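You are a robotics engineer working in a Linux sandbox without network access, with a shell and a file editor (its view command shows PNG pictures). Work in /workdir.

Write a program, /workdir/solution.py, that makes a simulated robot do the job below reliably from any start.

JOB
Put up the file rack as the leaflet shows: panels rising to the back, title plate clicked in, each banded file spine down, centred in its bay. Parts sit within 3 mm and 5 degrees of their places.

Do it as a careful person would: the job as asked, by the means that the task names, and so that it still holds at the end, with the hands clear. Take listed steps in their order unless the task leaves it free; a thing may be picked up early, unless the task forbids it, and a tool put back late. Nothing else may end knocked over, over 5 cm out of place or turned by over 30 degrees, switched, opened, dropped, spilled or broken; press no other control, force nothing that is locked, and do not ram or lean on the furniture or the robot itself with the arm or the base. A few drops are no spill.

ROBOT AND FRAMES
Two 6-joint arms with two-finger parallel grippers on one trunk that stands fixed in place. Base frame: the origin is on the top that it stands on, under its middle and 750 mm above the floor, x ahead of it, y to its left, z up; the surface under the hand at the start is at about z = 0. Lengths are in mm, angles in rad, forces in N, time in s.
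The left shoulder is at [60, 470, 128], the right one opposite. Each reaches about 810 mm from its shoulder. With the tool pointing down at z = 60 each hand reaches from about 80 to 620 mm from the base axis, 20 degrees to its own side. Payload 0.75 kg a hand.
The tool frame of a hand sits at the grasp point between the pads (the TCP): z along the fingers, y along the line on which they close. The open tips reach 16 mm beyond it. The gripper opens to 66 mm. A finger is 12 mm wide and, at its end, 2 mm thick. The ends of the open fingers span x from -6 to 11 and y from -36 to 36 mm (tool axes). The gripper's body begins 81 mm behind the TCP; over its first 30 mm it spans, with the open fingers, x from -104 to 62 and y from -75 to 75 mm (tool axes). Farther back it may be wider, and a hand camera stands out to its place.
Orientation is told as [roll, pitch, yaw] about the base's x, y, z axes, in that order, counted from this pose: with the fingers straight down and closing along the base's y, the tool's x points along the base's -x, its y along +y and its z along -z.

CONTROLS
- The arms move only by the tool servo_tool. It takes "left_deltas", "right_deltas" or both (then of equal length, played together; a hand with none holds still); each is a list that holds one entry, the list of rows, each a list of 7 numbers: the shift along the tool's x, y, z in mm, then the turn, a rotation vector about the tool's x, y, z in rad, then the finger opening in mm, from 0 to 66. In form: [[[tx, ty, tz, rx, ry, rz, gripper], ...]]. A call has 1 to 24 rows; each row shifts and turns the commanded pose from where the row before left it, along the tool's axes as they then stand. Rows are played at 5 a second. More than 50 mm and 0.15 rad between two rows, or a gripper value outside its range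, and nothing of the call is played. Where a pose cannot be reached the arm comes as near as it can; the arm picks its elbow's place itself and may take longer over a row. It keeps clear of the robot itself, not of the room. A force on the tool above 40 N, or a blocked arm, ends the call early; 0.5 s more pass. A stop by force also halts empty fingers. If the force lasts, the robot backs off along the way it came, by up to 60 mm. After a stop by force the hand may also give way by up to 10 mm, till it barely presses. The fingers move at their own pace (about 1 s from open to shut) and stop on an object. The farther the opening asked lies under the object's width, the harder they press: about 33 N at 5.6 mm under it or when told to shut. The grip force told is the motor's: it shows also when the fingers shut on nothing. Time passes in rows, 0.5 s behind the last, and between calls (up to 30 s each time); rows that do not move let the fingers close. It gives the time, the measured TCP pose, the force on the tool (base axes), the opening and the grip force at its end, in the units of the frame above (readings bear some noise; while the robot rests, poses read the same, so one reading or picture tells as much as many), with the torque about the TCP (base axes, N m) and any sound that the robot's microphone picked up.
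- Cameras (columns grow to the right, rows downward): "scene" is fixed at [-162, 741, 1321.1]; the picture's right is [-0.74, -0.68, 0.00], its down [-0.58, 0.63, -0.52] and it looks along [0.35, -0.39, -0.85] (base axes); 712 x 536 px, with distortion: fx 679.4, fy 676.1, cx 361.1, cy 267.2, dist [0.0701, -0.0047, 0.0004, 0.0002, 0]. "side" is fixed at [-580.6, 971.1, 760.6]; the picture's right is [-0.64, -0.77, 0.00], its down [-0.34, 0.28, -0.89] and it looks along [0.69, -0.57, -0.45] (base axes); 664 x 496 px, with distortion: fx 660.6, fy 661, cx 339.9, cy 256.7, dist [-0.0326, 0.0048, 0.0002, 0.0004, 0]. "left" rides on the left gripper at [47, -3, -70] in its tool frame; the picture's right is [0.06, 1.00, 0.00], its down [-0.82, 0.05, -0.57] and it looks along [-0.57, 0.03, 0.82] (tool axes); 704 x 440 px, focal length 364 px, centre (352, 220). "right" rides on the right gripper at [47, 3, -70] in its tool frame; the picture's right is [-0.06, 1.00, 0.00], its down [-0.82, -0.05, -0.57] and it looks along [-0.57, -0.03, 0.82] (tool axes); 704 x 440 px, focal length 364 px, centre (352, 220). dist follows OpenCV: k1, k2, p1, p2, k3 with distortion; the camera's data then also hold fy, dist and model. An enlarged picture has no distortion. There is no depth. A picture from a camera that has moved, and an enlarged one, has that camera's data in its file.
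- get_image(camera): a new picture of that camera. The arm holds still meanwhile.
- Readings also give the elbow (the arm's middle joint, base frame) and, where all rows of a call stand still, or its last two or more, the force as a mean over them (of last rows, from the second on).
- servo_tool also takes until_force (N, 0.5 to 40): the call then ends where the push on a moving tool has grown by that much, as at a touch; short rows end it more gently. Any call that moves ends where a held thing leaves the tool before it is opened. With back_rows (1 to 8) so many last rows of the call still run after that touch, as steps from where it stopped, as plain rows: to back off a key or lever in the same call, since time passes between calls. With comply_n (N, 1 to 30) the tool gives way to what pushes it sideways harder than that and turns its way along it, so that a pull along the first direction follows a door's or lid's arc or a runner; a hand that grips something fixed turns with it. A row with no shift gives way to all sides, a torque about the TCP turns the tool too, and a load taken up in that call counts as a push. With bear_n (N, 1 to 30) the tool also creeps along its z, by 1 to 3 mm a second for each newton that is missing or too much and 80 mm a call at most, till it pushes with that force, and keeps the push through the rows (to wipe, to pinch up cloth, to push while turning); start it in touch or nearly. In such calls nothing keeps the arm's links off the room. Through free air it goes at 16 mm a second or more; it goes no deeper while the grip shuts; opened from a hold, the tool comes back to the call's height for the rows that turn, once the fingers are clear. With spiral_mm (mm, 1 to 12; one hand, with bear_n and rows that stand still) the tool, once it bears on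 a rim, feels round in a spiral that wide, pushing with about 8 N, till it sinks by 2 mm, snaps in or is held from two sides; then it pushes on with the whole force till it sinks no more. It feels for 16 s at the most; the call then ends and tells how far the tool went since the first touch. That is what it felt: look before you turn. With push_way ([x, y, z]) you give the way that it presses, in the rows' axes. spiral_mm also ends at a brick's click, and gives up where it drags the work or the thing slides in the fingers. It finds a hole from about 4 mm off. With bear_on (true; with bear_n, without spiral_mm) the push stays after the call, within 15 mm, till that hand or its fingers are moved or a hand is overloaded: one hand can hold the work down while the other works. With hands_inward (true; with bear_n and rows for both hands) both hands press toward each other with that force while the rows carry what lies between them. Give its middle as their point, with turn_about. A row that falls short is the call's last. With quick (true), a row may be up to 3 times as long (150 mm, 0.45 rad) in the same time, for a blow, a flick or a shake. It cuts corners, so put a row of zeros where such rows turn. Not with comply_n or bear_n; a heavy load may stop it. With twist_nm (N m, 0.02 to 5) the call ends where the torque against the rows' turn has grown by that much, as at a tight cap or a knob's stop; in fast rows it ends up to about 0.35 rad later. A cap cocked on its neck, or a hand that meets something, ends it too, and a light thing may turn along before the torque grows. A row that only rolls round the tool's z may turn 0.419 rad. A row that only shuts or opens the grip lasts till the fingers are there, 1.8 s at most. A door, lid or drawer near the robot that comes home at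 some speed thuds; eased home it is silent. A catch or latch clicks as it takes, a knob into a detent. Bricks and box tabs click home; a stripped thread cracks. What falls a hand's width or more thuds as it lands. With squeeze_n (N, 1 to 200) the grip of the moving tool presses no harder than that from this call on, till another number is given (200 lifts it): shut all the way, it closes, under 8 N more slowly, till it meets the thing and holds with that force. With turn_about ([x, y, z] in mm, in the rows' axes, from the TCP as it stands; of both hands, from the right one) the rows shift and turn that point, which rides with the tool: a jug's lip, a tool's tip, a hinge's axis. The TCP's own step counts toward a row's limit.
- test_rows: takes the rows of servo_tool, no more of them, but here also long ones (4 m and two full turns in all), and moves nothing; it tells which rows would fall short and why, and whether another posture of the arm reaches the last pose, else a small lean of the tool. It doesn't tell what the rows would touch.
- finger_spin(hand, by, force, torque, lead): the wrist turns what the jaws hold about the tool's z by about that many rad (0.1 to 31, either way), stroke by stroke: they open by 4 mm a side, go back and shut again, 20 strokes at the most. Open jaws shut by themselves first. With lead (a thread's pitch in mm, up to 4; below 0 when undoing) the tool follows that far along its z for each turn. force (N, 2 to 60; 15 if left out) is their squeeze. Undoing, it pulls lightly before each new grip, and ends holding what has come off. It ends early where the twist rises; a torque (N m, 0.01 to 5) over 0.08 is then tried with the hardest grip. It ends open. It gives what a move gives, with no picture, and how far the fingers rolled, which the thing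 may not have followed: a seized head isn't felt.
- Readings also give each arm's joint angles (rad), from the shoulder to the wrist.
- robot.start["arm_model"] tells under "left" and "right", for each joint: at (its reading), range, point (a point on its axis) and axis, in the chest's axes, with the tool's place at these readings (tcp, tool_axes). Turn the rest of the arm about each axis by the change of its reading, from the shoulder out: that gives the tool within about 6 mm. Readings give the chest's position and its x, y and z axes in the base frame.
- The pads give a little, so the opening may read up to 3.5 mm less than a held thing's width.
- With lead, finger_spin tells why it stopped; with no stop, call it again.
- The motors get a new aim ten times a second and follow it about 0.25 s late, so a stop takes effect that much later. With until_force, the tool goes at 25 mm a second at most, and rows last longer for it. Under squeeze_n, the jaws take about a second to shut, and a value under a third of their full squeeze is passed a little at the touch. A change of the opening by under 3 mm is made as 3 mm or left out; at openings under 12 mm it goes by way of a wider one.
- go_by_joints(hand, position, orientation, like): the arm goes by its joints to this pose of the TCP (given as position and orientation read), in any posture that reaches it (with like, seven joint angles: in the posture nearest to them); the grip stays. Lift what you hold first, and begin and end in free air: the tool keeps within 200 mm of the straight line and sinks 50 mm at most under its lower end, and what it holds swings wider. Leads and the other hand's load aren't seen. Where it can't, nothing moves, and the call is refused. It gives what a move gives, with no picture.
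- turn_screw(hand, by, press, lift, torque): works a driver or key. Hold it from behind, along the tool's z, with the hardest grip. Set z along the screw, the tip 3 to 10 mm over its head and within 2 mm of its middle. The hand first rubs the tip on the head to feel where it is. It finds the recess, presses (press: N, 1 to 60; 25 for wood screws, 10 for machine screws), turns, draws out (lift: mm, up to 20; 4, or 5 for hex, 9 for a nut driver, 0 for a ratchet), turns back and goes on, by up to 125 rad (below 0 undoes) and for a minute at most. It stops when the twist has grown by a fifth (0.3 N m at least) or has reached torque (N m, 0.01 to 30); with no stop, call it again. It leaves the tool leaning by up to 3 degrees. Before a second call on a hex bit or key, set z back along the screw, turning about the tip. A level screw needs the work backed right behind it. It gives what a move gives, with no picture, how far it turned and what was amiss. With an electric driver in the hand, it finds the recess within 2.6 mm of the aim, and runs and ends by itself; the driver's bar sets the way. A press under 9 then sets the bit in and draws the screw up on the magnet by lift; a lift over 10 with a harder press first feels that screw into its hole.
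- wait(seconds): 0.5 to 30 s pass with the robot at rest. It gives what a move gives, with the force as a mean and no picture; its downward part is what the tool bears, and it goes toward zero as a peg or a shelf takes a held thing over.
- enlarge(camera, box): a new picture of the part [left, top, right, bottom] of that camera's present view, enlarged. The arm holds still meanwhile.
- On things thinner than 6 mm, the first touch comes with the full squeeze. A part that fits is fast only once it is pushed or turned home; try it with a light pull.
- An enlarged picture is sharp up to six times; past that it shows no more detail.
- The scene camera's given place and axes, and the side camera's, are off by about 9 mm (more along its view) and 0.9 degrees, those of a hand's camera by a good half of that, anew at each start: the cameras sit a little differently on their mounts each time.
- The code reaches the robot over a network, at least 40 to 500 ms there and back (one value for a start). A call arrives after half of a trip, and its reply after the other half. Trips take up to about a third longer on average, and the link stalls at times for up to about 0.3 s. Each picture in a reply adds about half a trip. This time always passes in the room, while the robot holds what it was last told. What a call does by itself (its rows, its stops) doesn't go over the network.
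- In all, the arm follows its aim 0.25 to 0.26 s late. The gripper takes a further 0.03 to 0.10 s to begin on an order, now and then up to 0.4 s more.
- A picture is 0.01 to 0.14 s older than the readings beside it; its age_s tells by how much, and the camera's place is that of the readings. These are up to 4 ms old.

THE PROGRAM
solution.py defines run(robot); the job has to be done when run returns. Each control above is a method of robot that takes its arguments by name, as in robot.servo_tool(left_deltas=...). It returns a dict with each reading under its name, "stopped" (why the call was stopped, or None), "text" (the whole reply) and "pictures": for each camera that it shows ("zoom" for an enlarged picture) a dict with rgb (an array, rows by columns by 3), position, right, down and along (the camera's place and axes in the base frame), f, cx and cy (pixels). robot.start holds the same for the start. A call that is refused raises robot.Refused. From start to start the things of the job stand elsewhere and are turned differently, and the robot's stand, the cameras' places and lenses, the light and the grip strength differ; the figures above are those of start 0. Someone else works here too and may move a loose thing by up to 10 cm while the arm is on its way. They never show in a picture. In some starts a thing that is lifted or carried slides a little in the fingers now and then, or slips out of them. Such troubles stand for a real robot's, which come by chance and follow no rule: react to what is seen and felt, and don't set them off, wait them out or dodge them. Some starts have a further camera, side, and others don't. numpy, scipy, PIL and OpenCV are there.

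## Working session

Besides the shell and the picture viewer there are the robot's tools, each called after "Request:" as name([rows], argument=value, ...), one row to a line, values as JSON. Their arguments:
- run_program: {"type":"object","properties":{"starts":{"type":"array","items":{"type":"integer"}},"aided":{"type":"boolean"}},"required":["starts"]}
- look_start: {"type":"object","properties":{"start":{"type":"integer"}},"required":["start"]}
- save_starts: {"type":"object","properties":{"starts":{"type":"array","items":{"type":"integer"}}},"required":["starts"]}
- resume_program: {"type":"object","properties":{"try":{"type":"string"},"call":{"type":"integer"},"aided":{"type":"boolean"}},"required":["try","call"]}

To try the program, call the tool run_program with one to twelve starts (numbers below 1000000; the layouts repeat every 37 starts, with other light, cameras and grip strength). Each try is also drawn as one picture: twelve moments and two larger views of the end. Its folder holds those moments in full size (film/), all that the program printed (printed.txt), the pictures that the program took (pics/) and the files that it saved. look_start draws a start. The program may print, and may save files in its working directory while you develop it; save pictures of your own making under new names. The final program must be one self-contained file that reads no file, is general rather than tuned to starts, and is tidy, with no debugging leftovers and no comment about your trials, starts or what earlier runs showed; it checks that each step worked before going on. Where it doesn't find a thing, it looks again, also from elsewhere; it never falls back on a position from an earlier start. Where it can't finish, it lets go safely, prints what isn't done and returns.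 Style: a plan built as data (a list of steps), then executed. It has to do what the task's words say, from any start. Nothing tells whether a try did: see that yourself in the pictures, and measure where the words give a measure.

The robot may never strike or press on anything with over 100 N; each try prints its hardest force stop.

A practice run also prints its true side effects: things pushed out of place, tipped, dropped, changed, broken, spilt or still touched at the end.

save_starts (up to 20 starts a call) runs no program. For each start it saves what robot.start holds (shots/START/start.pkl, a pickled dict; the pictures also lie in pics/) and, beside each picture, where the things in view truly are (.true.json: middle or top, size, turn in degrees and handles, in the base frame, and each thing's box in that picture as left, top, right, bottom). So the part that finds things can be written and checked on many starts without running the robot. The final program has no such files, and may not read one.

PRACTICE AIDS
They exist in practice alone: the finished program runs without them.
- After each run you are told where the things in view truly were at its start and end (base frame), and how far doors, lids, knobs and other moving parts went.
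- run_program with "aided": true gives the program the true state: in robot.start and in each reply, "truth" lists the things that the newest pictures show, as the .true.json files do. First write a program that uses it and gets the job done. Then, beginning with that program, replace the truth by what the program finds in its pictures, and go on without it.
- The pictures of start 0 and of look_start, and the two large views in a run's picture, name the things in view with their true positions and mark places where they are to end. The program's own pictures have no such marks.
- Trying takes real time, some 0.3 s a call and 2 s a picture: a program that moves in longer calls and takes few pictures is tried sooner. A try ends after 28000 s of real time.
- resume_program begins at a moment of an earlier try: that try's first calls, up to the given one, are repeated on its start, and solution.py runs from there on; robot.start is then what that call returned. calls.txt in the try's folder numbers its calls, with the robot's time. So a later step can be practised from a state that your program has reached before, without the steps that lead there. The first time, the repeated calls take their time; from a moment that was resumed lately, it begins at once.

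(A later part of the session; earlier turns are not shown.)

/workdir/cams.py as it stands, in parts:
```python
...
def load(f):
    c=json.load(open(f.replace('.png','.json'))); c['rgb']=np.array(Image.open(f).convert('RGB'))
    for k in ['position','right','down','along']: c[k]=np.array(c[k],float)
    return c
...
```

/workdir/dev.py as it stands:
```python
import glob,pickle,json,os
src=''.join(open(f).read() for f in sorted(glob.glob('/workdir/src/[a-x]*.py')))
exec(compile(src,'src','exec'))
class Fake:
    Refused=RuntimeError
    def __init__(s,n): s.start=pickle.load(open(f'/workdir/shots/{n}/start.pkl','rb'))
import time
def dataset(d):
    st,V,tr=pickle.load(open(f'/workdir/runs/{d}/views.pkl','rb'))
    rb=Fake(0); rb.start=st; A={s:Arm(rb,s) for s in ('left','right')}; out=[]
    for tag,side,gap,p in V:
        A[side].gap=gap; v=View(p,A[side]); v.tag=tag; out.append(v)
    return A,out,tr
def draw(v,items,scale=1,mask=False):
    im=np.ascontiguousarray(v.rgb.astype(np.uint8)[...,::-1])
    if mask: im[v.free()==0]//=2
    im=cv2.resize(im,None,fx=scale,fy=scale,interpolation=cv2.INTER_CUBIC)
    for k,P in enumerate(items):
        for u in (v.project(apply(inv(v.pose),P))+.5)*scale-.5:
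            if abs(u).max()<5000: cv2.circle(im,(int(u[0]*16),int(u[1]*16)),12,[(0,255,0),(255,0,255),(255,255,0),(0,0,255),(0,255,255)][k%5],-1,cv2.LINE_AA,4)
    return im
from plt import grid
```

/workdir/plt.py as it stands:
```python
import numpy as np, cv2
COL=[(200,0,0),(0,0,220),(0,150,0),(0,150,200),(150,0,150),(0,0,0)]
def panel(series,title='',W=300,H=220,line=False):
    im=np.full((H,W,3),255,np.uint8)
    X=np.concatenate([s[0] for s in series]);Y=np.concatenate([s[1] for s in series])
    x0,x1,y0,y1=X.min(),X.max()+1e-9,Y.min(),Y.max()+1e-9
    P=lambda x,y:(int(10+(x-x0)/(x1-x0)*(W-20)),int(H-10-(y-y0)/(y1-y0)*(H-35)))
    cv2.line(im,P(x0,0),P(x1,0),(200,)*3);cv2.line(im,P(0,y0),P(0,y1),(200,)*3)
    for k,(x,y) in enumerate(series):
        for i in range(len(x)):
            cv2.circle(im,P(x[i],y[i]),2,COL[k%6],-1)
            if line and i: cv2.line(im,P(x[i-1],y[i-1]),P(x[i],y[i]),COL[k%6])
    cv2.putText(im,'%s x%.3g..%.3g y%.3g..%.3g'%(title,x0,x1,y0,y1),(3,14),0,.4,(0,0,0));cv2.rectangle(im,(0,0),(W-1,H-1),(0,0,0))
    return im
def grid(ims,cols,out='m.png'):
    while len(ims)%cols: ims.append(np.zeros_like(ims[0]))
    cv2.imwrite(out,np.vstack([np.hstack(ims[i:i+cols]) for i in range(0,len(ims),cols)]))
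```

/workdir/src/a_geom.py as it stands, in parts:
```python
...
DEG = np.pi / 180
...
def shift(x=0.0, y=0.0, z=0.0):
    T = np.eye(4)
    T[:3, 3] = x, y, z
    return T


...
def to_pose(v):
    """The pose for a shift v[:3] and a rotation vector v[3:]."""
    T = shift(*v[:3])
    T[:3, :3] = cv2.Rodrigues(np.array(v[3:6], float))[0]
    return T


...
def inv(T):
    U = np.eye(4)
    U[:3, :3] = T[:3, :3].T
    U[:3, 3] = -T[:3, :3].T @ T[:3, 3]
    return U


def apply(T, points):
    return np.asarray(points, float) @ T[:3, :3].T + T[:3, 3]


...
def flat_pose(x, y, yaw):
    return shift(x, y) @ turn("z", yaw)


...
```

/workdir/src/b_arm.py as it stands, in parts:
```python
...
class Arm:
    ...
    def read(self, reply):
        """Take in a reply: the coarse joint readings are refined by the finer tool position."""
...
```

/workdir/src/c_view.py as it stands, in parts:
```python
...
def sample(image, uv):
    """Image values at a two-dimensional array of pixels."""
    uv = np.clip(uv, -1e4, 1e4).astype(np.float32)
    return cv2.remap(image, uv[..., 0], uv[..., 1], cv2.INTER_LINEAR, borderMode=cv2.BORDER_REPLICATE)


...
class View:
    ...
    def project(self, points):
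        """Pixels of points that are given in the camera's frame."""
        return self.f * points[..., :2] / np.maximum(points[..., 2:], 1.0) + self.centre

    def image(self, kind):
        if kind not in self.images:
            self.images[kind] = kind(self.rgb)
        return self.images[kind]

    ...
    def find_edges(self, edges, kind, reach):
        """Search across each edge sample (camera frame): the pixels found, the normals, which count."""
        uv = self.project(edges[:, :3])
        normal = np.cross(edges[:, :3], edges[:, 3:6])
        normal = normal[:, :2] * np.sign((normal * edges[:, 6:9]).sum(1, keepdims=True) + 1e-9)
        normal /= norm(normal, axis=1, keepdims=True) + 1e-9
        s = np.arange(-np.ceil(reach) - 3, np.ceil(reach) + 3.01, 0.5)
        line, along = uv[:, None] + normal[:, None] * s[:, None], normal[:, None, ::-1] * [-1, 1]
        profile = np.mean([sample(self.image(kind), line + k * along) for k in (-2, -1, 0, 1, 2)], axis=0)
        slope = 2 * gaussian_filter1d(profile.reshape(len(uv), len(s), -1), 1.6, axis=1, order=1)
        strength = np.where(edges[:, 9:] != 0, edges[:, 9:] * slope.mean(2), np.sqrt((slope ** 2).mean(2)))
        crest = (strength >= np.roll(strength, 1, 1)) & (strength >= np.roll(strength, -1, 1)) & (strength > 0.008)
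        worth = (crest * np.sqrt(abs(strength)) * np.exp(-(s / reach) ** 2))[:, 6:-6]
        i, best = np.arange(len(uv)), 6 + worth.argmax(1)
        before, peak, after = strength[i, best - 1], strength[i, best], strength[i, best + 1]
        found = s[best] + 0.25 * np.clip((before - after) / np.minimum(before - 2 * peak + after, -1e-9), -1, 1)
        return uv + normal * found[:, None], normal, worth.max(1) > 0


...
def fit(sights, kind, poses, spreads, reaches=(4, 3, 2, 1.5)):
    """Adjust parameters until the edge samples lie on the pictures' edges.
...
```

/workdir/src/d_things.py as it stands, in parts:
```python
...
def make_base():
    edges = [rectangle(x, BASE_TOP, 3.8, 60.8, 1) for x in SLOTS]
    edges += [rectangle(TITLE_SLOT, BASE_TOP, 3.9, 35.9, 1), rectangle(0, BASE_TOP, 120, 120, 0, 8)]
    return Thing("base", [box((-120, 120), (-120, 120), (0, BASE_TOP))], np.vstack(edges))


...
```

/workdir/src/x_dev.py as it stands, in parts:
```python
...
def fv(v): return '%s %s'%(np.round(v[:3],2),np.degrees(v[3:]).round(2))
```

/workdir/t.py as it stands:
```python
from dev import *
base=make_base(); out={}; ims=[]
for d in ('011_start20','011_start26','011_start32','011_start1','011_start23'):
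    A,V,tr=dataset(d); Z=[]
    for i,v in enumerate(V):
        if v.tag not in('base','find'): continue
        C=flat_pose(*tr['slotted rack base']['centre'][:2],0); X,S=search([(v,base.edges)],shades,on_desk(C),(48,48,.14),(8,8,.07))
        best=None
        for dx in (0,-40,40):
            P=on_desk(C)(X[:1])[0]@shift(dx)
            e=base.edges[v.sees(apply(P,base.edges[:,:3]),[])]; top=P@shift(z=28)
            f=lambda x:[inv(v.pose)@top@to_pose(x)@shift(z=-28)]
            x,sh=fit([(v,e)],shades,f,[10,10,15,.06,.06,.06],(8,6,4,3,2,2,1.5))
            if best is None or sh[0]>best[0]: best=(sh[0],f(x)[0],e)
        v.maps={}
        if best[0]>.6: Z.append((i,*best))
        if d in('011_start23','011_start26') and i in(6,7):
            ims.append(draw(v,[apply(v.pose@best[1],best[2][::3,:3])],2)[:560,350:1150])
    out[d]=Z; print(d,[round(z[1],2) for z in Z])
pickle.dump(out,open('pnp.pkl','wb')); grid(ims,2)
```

View /workdir/m.png

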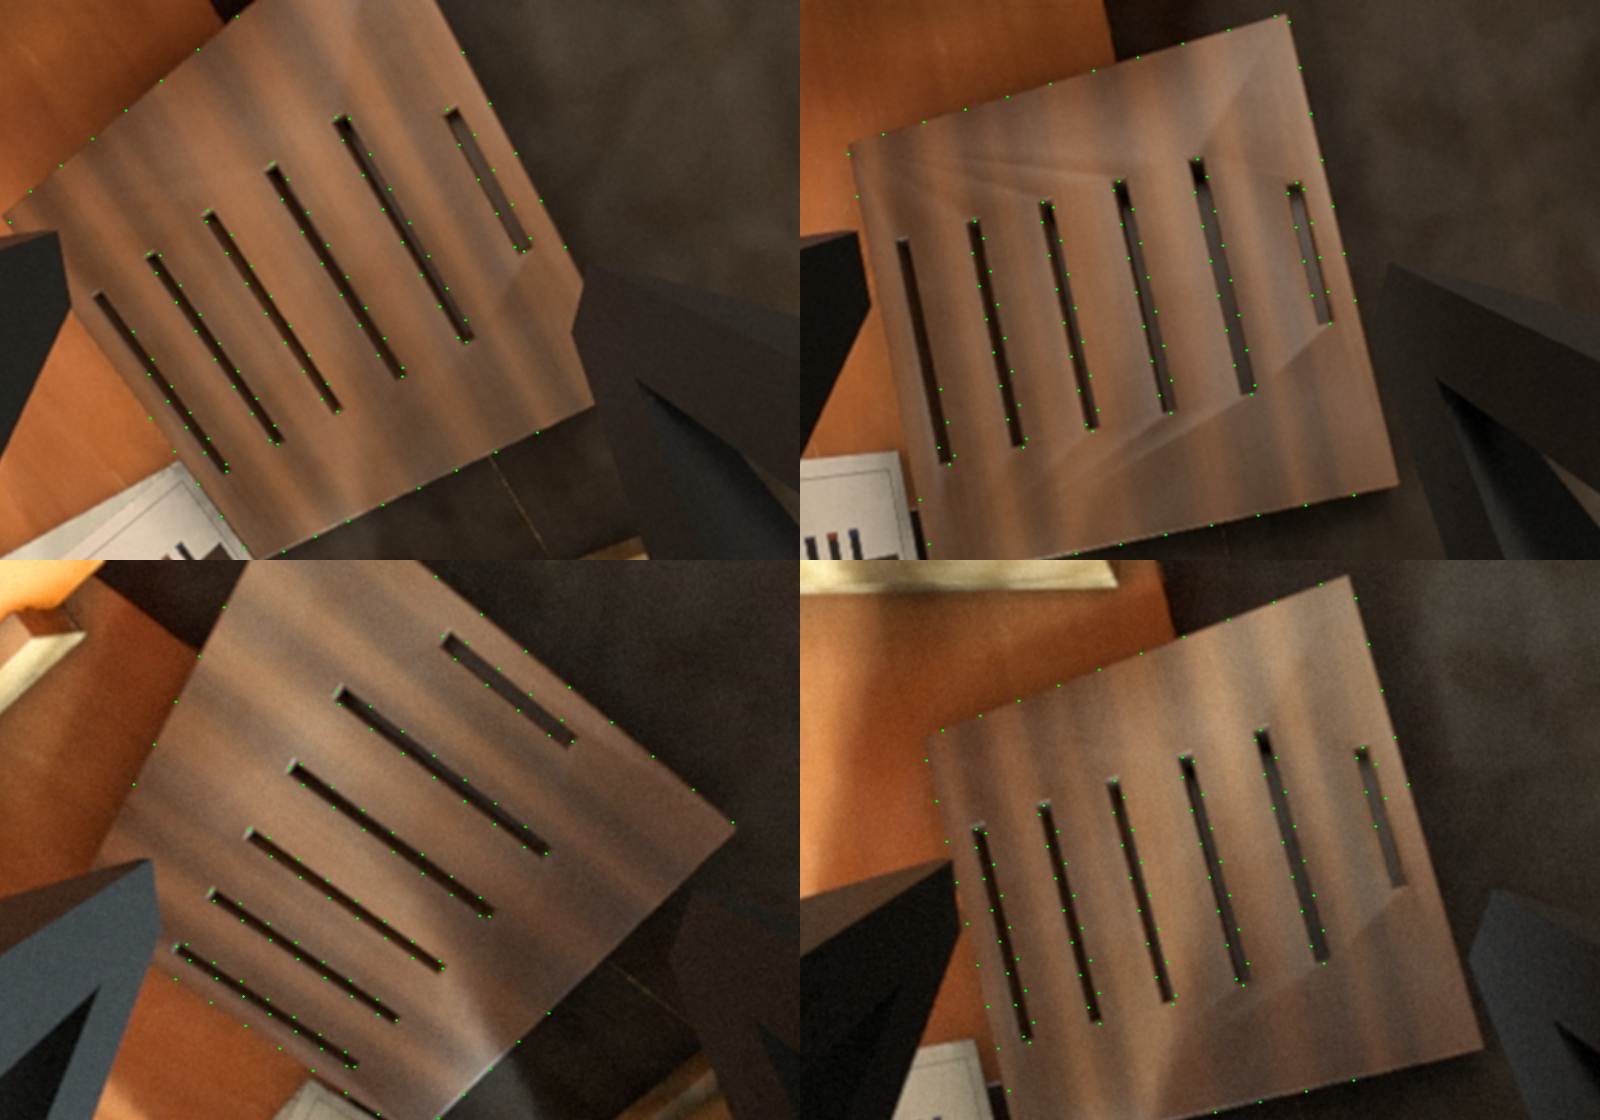

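```bash
cd /workdir; python3 - <<'E'
s=open('src/c_view.py').read()
s=s.replace('''        profile = np.mean([sample(self.image(kind), line + k * along) for k in (-2, -1, 0, 1, 2)], axis=0)
        slope = 2 * gaussian_filter1d(profile.reshape(len(uv), len(s), -1), 1.6, axis=1, order=1)
''','''        profile = np.mean([sample(self.image(kind), line + k * along) for k in (-2, -1, 0, 1, 2)], axis=0)
        profile = np.exp(profile.reshape(len(uv), len(s), -1))
        slope = 2 * gaussian_filter1d(profile / profile.mean(1, keepdims=True), 1.6, axis=1, order=1)
''')
open('src/c_view.py','w').write(s)
E
python3 t.py >/dev/null; cat > t2.py <<'E'
from dev import *
out=pickle.load(open('pnp.pkl','rb')); base=make_base()
for d,Z in out.items():
    A,V,tr=dataset(d); c=tr['slotted rack base']['centre']
    Z=[z for z in Z if z[1]>.7]
    sp=np.r_[np.tile(np.r_[np.array([1.5,1.,1.,3,2,3])*DEG,5,5,5,[.6*DEG]*3],2),100,100,1]
    def setx(x):
        for k,a in enumerate(A.values()): a.offset=x[12*k:12*k+6]; a.mount=a.told_mount@to_pose(x[12*k+6:12*k+12])
        return flat_pose(c[0]+x[24],c[1]+x[25],x[26])
    def res(x):
        B=setx(x*sp); o=[x]
        for i,sh,P,e in Z:
            p=e[::max(1,len(e)//20),:3]; o.append((V[i].project(apply(inv(V[i].pose)@B,p))-V[i].project(apply(P,p))).ravel()/.6)
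        return np.concatenate(o)
    r=least_squares(res,np.zeros(27),loss='soft_l1'); x0=r.x*sp
    def poses(x):
        B=setx(x0+x); return [inv(V[z[0]].pose)@B for z in Z]
    dx,sh=fit([(V[z[0]],z[3]) for z in Z],shades,poses,sp,(4,3,2,1.5,1.5)); x=x0+dx; B=setx(x)
    print(d,'base err',x0[24:26],x[24:26],round(x[26]/DEG-tr['slotted rack base']['yaw']-90,2),sh,'pnp',np.array([z[1] for z in Z]))
    for k,a in enumerate(A.values()): print('   ',a.offset/DEG,fv(x[12*k+6:12*k+12]))
    top=B@shift(z=28); E=[]
    for i,_,P,e in Z:
        y,s=fit([(V[i],e)],shades,lambda x:[inv(V[i].pose)@top@to_pose(x)@shift(z=-28)],[10,10,15,.06,.06,.06],(2,2,1.5)); E.append(y)
    E=np.array(E); print('    res',E[:,:3].std(0),E[:,3:].std(0)/DEG)
    if d=='011_start20': print(E/[1,1,1,DEG,DEG,DEG])
E
python3 t2.py
```

```text
011_start20 base err [5.83 1.1 ] [6.07 1.15] 0.44 [0.99 1.   0.99 0.98 1.   0.98 0.99 0.99 0.96 1.   0.98] pnp [0.98 1.   0.95 0.98 1.   0.97 0.99 0.83 0.91 1.   0.75]
    [ 0.82  0.14 -0.35 -1.32 -0.57 -1.2 ] [-4.13  0.36  5.67] [ 0.08 -0.35 -0.24]
    [-1.15 -0.46  0.65  2.88 -1.21 -2.62] [ 0.96  8.64 -0.97] [ 0.31 -0.2  -0.35]
    res [0.17 0.26 0.38] [0.14 0.14 0.07]
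[[ 0.11  0.06 -0.46  0.09 -0.26  0.03]
 [-0.01  0.07  0.03  0.06 -0.15 -0.  ]
 [-0.12 -0.14 -0.57  0.07 -0.53 -0.01]
 [-0.05 -0.03  0.19  0.16 -0.06  0.08]
 [ 0.26 -0.42 -0.6   0.4  -0.07  0.12]
 [-0.03  0.05  0.13  0.23  0.01 -0.02]
 [ 0.2   0.28 -0.65  0.1  -0.08  0.04]
 [ 0.01 -0.15  0.2  -0.04 -0.17 -0.1 ]
 [-0.25 -0.5   0.32 -0.04 -0.22 -0.08]
 [ 0.32  0.42 -0.6  -0.11 -0.13 -0.02]
 [-0.13 -0.1   0.21  0.22 -0.06 -0.15]]
011_start26 base err [-2.06 -1.9 ] [-2.4  -2.52] -0.17 [0.98 0.95 0.97 0.99 0.93 0.99 0.98 0.99 1.   1.  ] pnp [0.98 0.97 0.99 1.   0.93 0.99 0.97 0.99 1.   1.  ]
    [ 0.27  0.01 -0.17 -2.19 -0.08 -2.22] [2.59 5.65 0.67] [-0.26  0.46  0.15]
    [ 0.05 -0.1   0.2  -0.69  1.17 -0.43] [-4.04 -5.8  -3.36] [-0.06  0.08  0.08]
    res [0.12 0.15 0.4 ] [0.22 0.19 0.03]
011_start32 base err [15.58 20.77] [ 7.91 12.64] 1.65 [1.   0.97 0.99 0.98 0.97 0.95 0.94 1.   0.98 1.   0.97] pnp [1.   1.   0.99 0.97 0.77 0.95 1.   0.82 0.8  0.82 0.85]
    [ 0.61  0.59 -0.35  4.2   0.04  0.47] [ 1.4  -0.29 -0.35] [-0.37  0.22  0.15]
    [ 0.71 -0.33  0.29 -0.21 -3.53 -1.24] [3.29 4.12 2.43] [ 1.33 -0.54 -0.37]
    res [0.29 0.35 0.46] [0.38 0.35 0.2 ]
011_start1 base err [-0.76 -1.67] [-0.51 -1.13] 0.41 [0.98 0.99 0.98 1.   1.   0.96 0.99 0.95 0.97 1.   0.97] pnp [0.97 0.99 0.95 0.99 1.   0.95 0.99 0.99 0.99 1.   0.98]
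    [ 0.67 -0.18  0.05 -1.61  0.63  0.46] [ 1.22 -1.75 -0.68] [ 0.59 -0.01 -0.  ]
    [ 1.36 -0.03 -0.27 -4.1  -0.54 -2.66] [ 0.81  3.51 -0.33] [ 0.41 -0.36 -0.39]
    res [0.2  0.2  0.37] [0.21 0.15 0.06]
011_start23 base err [ 4.3  -0.18] [4.9  0.18] 0.47 [0.92 0.96 0.97 0.95 0.96 0.95 0.96 0.97 0.97 0.98 1.  ] pnp [0.96 0.96 0.97 0.95 0.95 0.94 0.98 0.97 0.97 0.96 0.99]
    [ 0.22 -0.12  0.05 -0.69 -0.88  0.67] [-6.79 -1.69  2.91] [ 0.06 -0.73 -0.25]
    [ 1.32  0.48 -0.59 -3.4  -1.66 -4.86] [-2.44 -1.47 13.29] [-0.38 -0.17 -0.23]
    res [0.28 0.29 0.73] [0.35 0.22 0.05]
```

```bash
cd /workdir; cat > t.py <<'E'
from dev import *
ims=[]
for d,side in (('011_start20','left'),('011_start1','right')):
    A,V,tr=dataset(d); I=np.array([v.rgb for v in V if v.arm.side==side]); 
    m=(255*(I.mean(0)/255)**.55).astype(np.uint8)[...,::-1]
    g=np.median([np.hypot(*np.gradient(cv2.GaussianBlur(np.log(i.mean(2)+18),(0,0),1))) for i in I],axis=0)
    ims+=[m,cv2.cvtColor(np.clip(g*2500,0,255).astype(np.uint8),cv2.COLOR_GRAY2BGR)]
grid(ims,2)
E
python3 t.py
```

```text
(no output)
```

View /workdir/m.png

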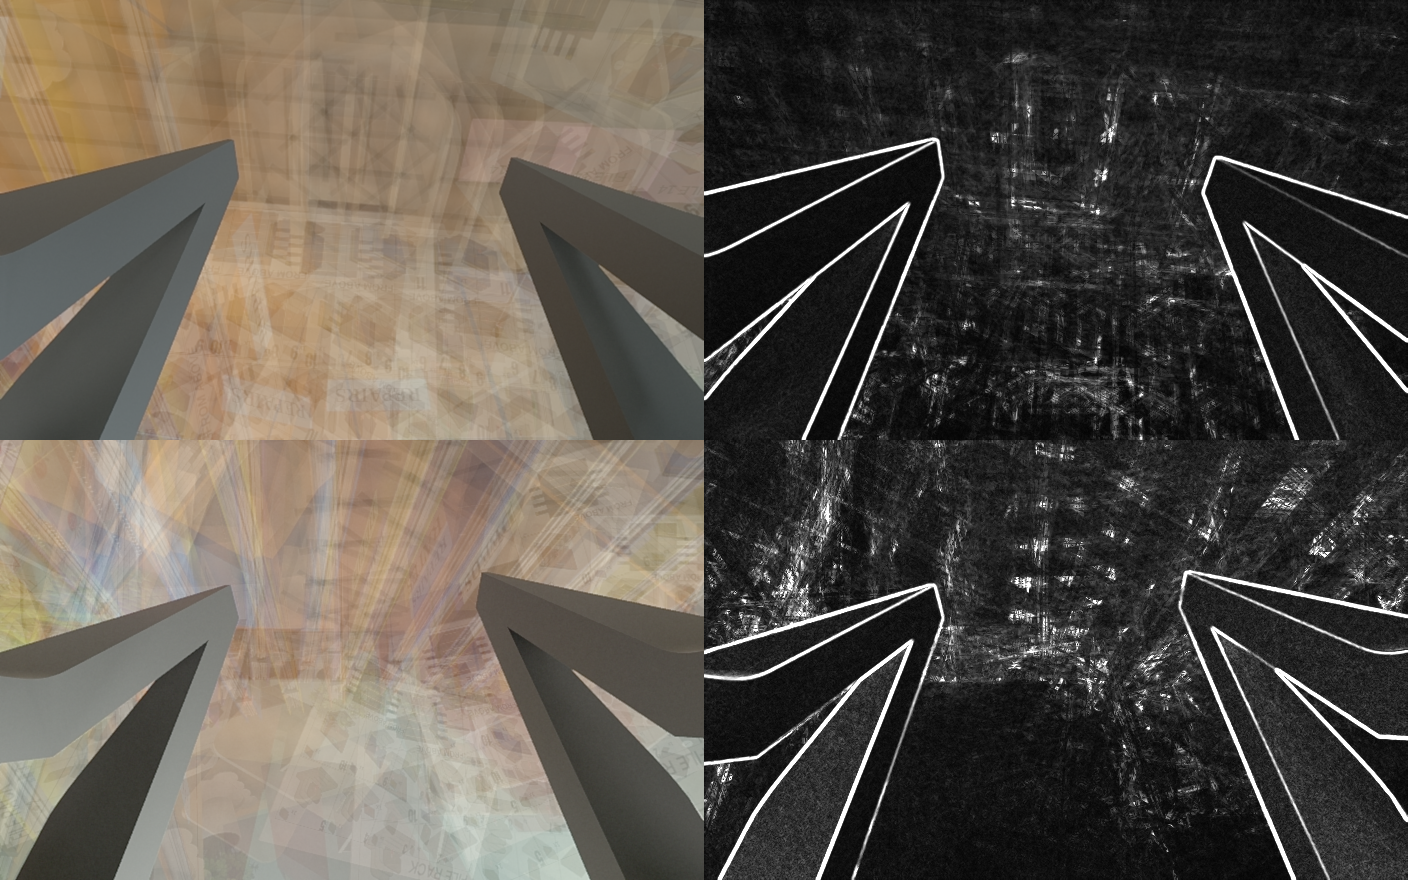

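```bash
cd /workdir && ls && wc -l src/*.py && cat src/a_geom.py src/a_solid.py src/b_arm.py
```

```text
cams.py
d2.pkl
dev.py
e1.py
e2.py
e3.py
kin0.py
lib0.py
m.png
m2.png
mont.py
pics
plt.py
pnp.pkl
runs
shots
solution.py
src
start0
t.py
t2.py
tab.py
vis0.py
   79 src/a_geom.py
   67 src/a_solid.py
  163 src/b_arm.py
  181 src/c_view.py
   63 src/d_things.py
   25 src/x_dev.py
  578 total
from functools import lru_cache
from itertools import product

import cv2
import numpy as np
from numpy.linalg import norm
from scipy.ndimage import gaussian_filter1d
from scipy.optimize import least_squares, minimize
from scipy.spatial import ConvexHull
from scipy.spatial.distance import cdist
from scipy.spatial.transform import Rotation

DEG = np.pi / 180


# ---------------------------------------------------------------- rigid poses

def shift(x=0.0, y=0.0, z=0.0):
    T = np.eye(4)
    T[:3, 3] = x, y, z
    return T


def turn(axis, angle):
    """A turn about the axis "x", "y" or "z"."""
    i, j = {"x": (1, 2), "y": (2, 0), "z": (0, 1)}[axis]
    T = np.eye(4)
    T[i, i] = T[j, j] = np.cos(angle)
    T[j, i] = np.sin(angle)
    T[i, j] = -T[j, i]
    return T


def to_pose(v):
    """The pose for a shift v[:3] and a rotation vector v[3:]."""
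    T = shift(*v[:3])
    T[:3, :3] = cv2.Rodrigues(np.array(v[3:6], float))[0]
    return T


def to_vector(T):
    return np.r_[T[:3, 3], Rotation.from_matrix(T[:3, :3]).as_rotvec()]


def inv(T):
    U = np.eye(4)
    U[:3, :3] = T[:3, :3].T
    U[:3, 3] = -T[:3, :3].T @ T[:3, 3]
    return U


def apply(T, points):
    return np.asarray(points, float) @ T[:3, :3].T + T[:3, 3]


def blend(A, B, s):
    """The pose at the fraction s of the straight way from A to B."""
    return A @ to_pose(s * to_vector(inv(A) @ B))


def flat_pose(x, y, yaw):
    return shift(x, y) @ turn("z", yaw)


def yaw_of(T):
    return np.arctan2(T[1, 0], T[0, 0])


DOWN = np.diag([-1.0, 1.0, -1.0, 1.0])


def tool_pose(position, yaw=0.0, pitch=0.0):
    """Fingers down, turned by yaw; a positive pitch makes the camera look more steeply down."""
    return shift(*position) @ turn("z", yaw) @ turn("y", pitch) @ DOWN


class Trouble(Exception):
    """A step did not work."""



# ---------------------------------------------------------------- shapes

class Solid:
    """A convex body that may be in the way of a hand or of a line of sight."""

    def __init__(self, corners):
        corners = np.array(corners, float)
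        hull = ConvexHull(corners)
        self.planes = np.unique(hull.equations.round(5), axis=0)
        pairs = {tuple(sorted(pair)) for a, b, c in hull.simplices for pair in ((a, b), (b, c), (a, c))}
        lines = [np.linspace(corners[a], corners[b], int(norm(corners[a] - corners[b]) / 20) + 2)
                 for a, b in pairs]
        self.points = np.unique(np.vstack(lines).round(3), axis=0)

    def heights(self, points):
        return points @ self.planes[:, :3].T + self.planes[:, 3]

    def distance(self, points):
        return self.heights(points).max(-1)

    def hides(self, points, eye, grow=-0.3):
        a, b = self.heights(points) - grow, self.heights(eye) - grow
        cut = a / np.where(abs(a - b) > 1e-9, a - b, 1e-9)
        enter = np.where(a > 0, np.where(b > 0, 2, cut), 0).max(-1)
        leave = np.where(b > 0, np.where(a > 0, -1, cut), 1).min(-1)
        return enter < leave


def corners(xs, ys, zs):
    return list(product(xs, ys, zs))


def box(xs, ys, zs):
    return Solid(corners(xs, ys, zs))


@lru_cache(maxsize=None)
def fingers(gap):
    return [Solid(corners((-7, 11), (s * gap / 2, s * (gap / 2 + 3)), (16,))
                  + corners((-30, 26), (s * gap / 2, s * (gap / 2 + 26)), (-70,))) for s in (-1, 1)]


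HAND_BODY = [box((-104, 62), (-38, 38), (-125, -81)), box((-35, 62), (-75, 75), (-125, -81)),
             box((-35, 45), (-38, 38), (-225, -125))]


def edge(a, b, outward, sign=0, step=6.0):
    """Samples along an edge: point, direction, outward direction, and +1 if outside is brighter."""
    a, b = np.array(a, float), np.array(b, float)
    count = max(1, round(norm(b - a) / step))
    points = a + (b - a) * ((np.arange(count) + 0.5) / count)[:, None]
    return np.c_[points, np.tile(np.r_[(b - a) / norm(b - a), outward, sign], (count, 1))]


def rectangle(x, z, half_x, half_y, sign=0, step=6.0):
    """The edges of a level rectangle."""
    return np.vstack(
        [edge((x + s * half_x, 1 - half_y, z), (x + s * half_x, half_y - 1, z), (s, 0, 0), sign, step)
         for s in (-1, 1)]
        + [edge((x + 2 - half_x, s * half_y, z), (x + half_x - 2, s * half_y, z), (0, s, 0), sign, min(step, half_x / 3))
           for s in (-1, 1)])


def moved(T, edges):
    return np.c_[apply(T, edges[:, :3]), edges[:, 3:6] @ T[:3, :3].T, edges[:, 6:9] @ T[:3, :3].T, edges[:, 9]]

# ---------------------------------------------------------------- the arms

class Arm:
    """One arm: its kinematics, its reading errors and moves that allow for joint friction.

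    Joint angles are counted so that both arms look alike. True angles are the
    read ones plus `offset`; all poses given to or by this class are true ones.
    """

    UPPER, CRANK, FORE, HAND = 300.15, 59.57, 300.05, 199.83
    LOW = np.array([-3.0, -1.78, 0.3, -3.0, 0.12, -3.0])
    HIGH = np.array([3.0, 1.19, 3.05, 3.0, 2.16, 3.0])
    MIRROR = np.array([-1, 1, 1, -1, 1, -1])
    SIGHT = np.array([-np.sin(28 * DEG), 0, np.cos(28 * DEG)])
    FRICTION = np.array([1.8, 12.5, 8.5, 2.7, 3.8, 3.3]) * 1e-3
    SAG = np.array([0, -0.006, 0, 0, 0, 0])

    def __init__(self, robot, side):
        start = robot.start
        self.robot, self.side = robot, side
        self.shoulder = np.round(np.add(start["arm_model"][side]["point"][1], start["chest position"]))
        self.offset = np.zeros(6)
        self.read(start)
        self.aim = self.fk(self.angles)
        self.opening = float(np.clip(self.gap, 0, 66))
        self.told_mount = inv(self.aim) @ camera_pose(start["pictures"][side])
        self.mount = self.told_mount
        self.drag = self.FRICTION.copy()

    def frames(self, q):
        """Poses of the elbow, the wrist and the tool."""
        elbow = (shift(*self.shoulder) @ turn("z", q[0]) @ turn("y", q[1])
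                 @ shift(self.CRANK, 0, self.UPPER) @ turn("y", q[2]))
        wrist = elbow @ shift(z=self.FORE) @ turn("z", q[3]) @ turn("y", q[4]) @ turn("z", q[5])
        return elbow, wrist, wrist @ shift(z=self.HAND)

    def fk(self, q):
        return self.frames(q)[2]

    def ik(self, T):
        """Joint angles for a tool pose. Beyond reach the elbow's angle falls below its limit."""
        w = T[:3, 3] - self.HAND * T[:3, 2] - self.shoulder
        upper, crank = np.hypot(self.UPPER, self.CRANK), np.arctan2(self.CRANK, self.UPPER)
        cosine = (w @ w - upper ** 2 - self.FORE ** 2) / (2 * upper * self.FORE)
        bend = np.arccos(np.clip(cosine, -1, 1))
        q0 = np.arctan2(w[1], w[0])
        q1 = (np.arctan2(np.hypot(w[0], w[1]), w[2]) - crank
              - np.arctan2(self.FORE * np.sin(bend), upper + self.FORE * np.cos(bend)))
        q2 = bend + crank
        R = (turn("z", q0) @ turn("y", q1 + q2))[:3, :3].T @ T[:3, :3]
        return np.array([q0, q1, q2 - max(0.0, cosine - 1), np.arctan2(R[1, 2], R[0, 2]),
                         np.arccos(np.clip(R[2, 2], -1, 1)), np.arctan2(R[2, 1], -R[2, 0])])

    def slack(self, q):
        """How far true joint angles stay inside their ranges (negative: outside)."""
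        return np.minimum(q - self.offset - self.LOW, self.HIGH - q + self.offset)

    def reaches(self, T, margin=0.04):
        return self.slack(self.ik(T)).min() > margin

    def read(self, reply):
        """Take in a reply: the coarse joint readings are refined by the finer tool position."""
        self.reply = reply
        q = np.delete(reply[self.side + "_joint angles"], 2) * (1 if self.side == "right" else self.MIRROR)
        here = self.fk(q)[:3, 3]
        J = np.array([self.fk(q + d)[:3, 3] - here for d in np.eye(6) * 1e-4]).T / 1e-4
        self.angles = q + J.T @ np.linalg.solve(J @ J.T + 1e4 * np.eye(3), reply[self.side + "_position"] - here)
        self.gap = reply[self.side + "_finger_gap"]
        self.force = np.array(reply[self.side + "_force"], float)

    @property
    def pose(self):
        return self.fk(self.angles + self.offset)

    def send(self, aims, **options):
        """Play commanded poses, one a row. False if the call ended early."""
        rows = []
        for aim in aims:
            rows.append([*map(float, to_vector(inv(self.aim) @ aim)), float(self.opening)])
            self.aim = aim
        reply = self.robot.servo_tool(**{self.side + "_deltas": [rows]}, **options)
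        self.read(reply)
        if reply["stopped"] or "out of reach" in reply["text"]:
            self.aim = self.fk(self.angles)
            return False
        return True

    def drive(self, path, learn=True, **options):
        """Go through read joint angles, each joint led by as much as its friction holds it back."""
        path = np.vstack([self.angles, path])
        ways = np.clip(np.diff(path, axis=0) / 6e-4, -1, 1)
        joints = [path[0] + self.SAG + self.drag * ways[0], *(path[1:] + self.SAG + self.drag * ways)]
        joints += [joints[-1], path[-1] + self.SAG]
        aims = []
        for q in joints:
            last, aim = (aims[-1] if aims else self.aim), self.fk(q)
            step = to_vector(inv(last) @ aim)
            parts = int(max(norm(step[:3]) / 49, norm(step[3:]) / 0.148)) + 1
            aims += [blend(last, aim, (k + 1) / parts) for k in range(parts)]
        if not all(self.send(aims[k:k + 24], **options) for k in range(0, len(aims), 24)):
            raise Trouble(f"the {self.side} arm was stopped: {self.reply['stopped'] or 'no way there'}")
        if learn:
            short = np.clip(path[-1] - self.angles, -0.004, 0.004)
            self.drag = np.clip(self.drag + 0.2 * short * ways[-1], 0.7 * self.FRICTION, 1.6 * self.FRICTION)
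            self.aim = self.aim @ blend(np.eye(4), inv(self.fk(path[-1])) @ self.fk(self.angles), 0.7)

    def route(self, poses, straight=True, start=None):
        """Closely spaced true joint angles through the poses: on straight lines, or joint by joint."""
        A = self.pose if start is None else start
        path = [self.ik(A)]
        for B in poses:
            step = to_vector(inv(A) @ B)
            count = int(max(norm(step[:3]), 300 * norm(step[3:])) / 15) + 1
            if straight:
                path += [self.ik(A @ to_pose(step * s)) for s in np.linspace(0, 1, count + 1)[1:]]
            else:
                path += list(np.linspace(path[-1], self.ik(B), count + 1)[1:])
            A = B

    def follow(self, path, pace=40.0, learn=True, **options):
        """Move along a route by about `pace` mm a row at most, easing in and out of each call."""
        if self.slack(path[1:]).min() < -0.03:
            raise Trouble(f"the {self.side} arm cannot reach {np.round(self.fk(path[-1])[:3, 3])}")
        poses = [self.fk(q) for q in path]
        steps = [to_vector(inv(a) @ b) for a, b in zip(poses, poses[1:])]
        marks = np.cumsum([0] + [max(norm(s[:3]), 330 * norm(s[3:]), 1e-3) for s in steps])
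        calls = int(marks[-1] / (15 * pace)) + 1
        for call in range(calls):
            for rows in range(1, 21):
                eased = np.cumsum(np.minimum(np.minimum(np.arange(1, rows + 1), np.arange(rows, 0, -1)), 4))
                if eased[-1] * pace / 4 >= marks[-1] / calls:
                    break
            where = (call + eased / eased[-1]) / calls * marks[-1]
            self.drive(np.array([np.interp(where, marks, joint) for joint in path.T]).T - self.offset,
                       learn, **options)

    def miss(self, T):
        """How far the tool is from a pose, in mm; a degree counts as 2 mm."""
        step = to_vector(inv(self.pose) @ T)
        return max(norm(step[:3]), 2 * norm(step[3:]) / DEG)

    def go(self, *poses, pace=40.0, within=None, straight=True):
        """Go through the poses, then close in on the last one until it is met within so many mm."""
        self.follow(self.route(poses, straight), pace)
        for _ in range(4):
            if within is None or self.miss(poses[-1]) < within:
                break
            self.follow(self.route(poses[-1:]), pace)

    def grip(self, opening, **options):
        self.opening = opening
        self.send([self.aim] * 2, **options)

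    def gaze(self, eye, target, yaw):
        """The tool pose at which the camera, from `eye`, sees the target between the fingers."""
        way = np.subtract(target, eye) / norm(np.subtract(target, eye))
        across = [-np.sin(yaw), np.cos(yaw), 0]
        T = np.eye(4)
        T[:3, :3] = Rotation.align_vectors([way, across], [self.SIGHT, [0, 1, 0]], [np.inf, 1])[0].as_matrix()
        T[:3, 3] = eye - T[:3, :3] @ self.mount[:3, 3]
        return T
```

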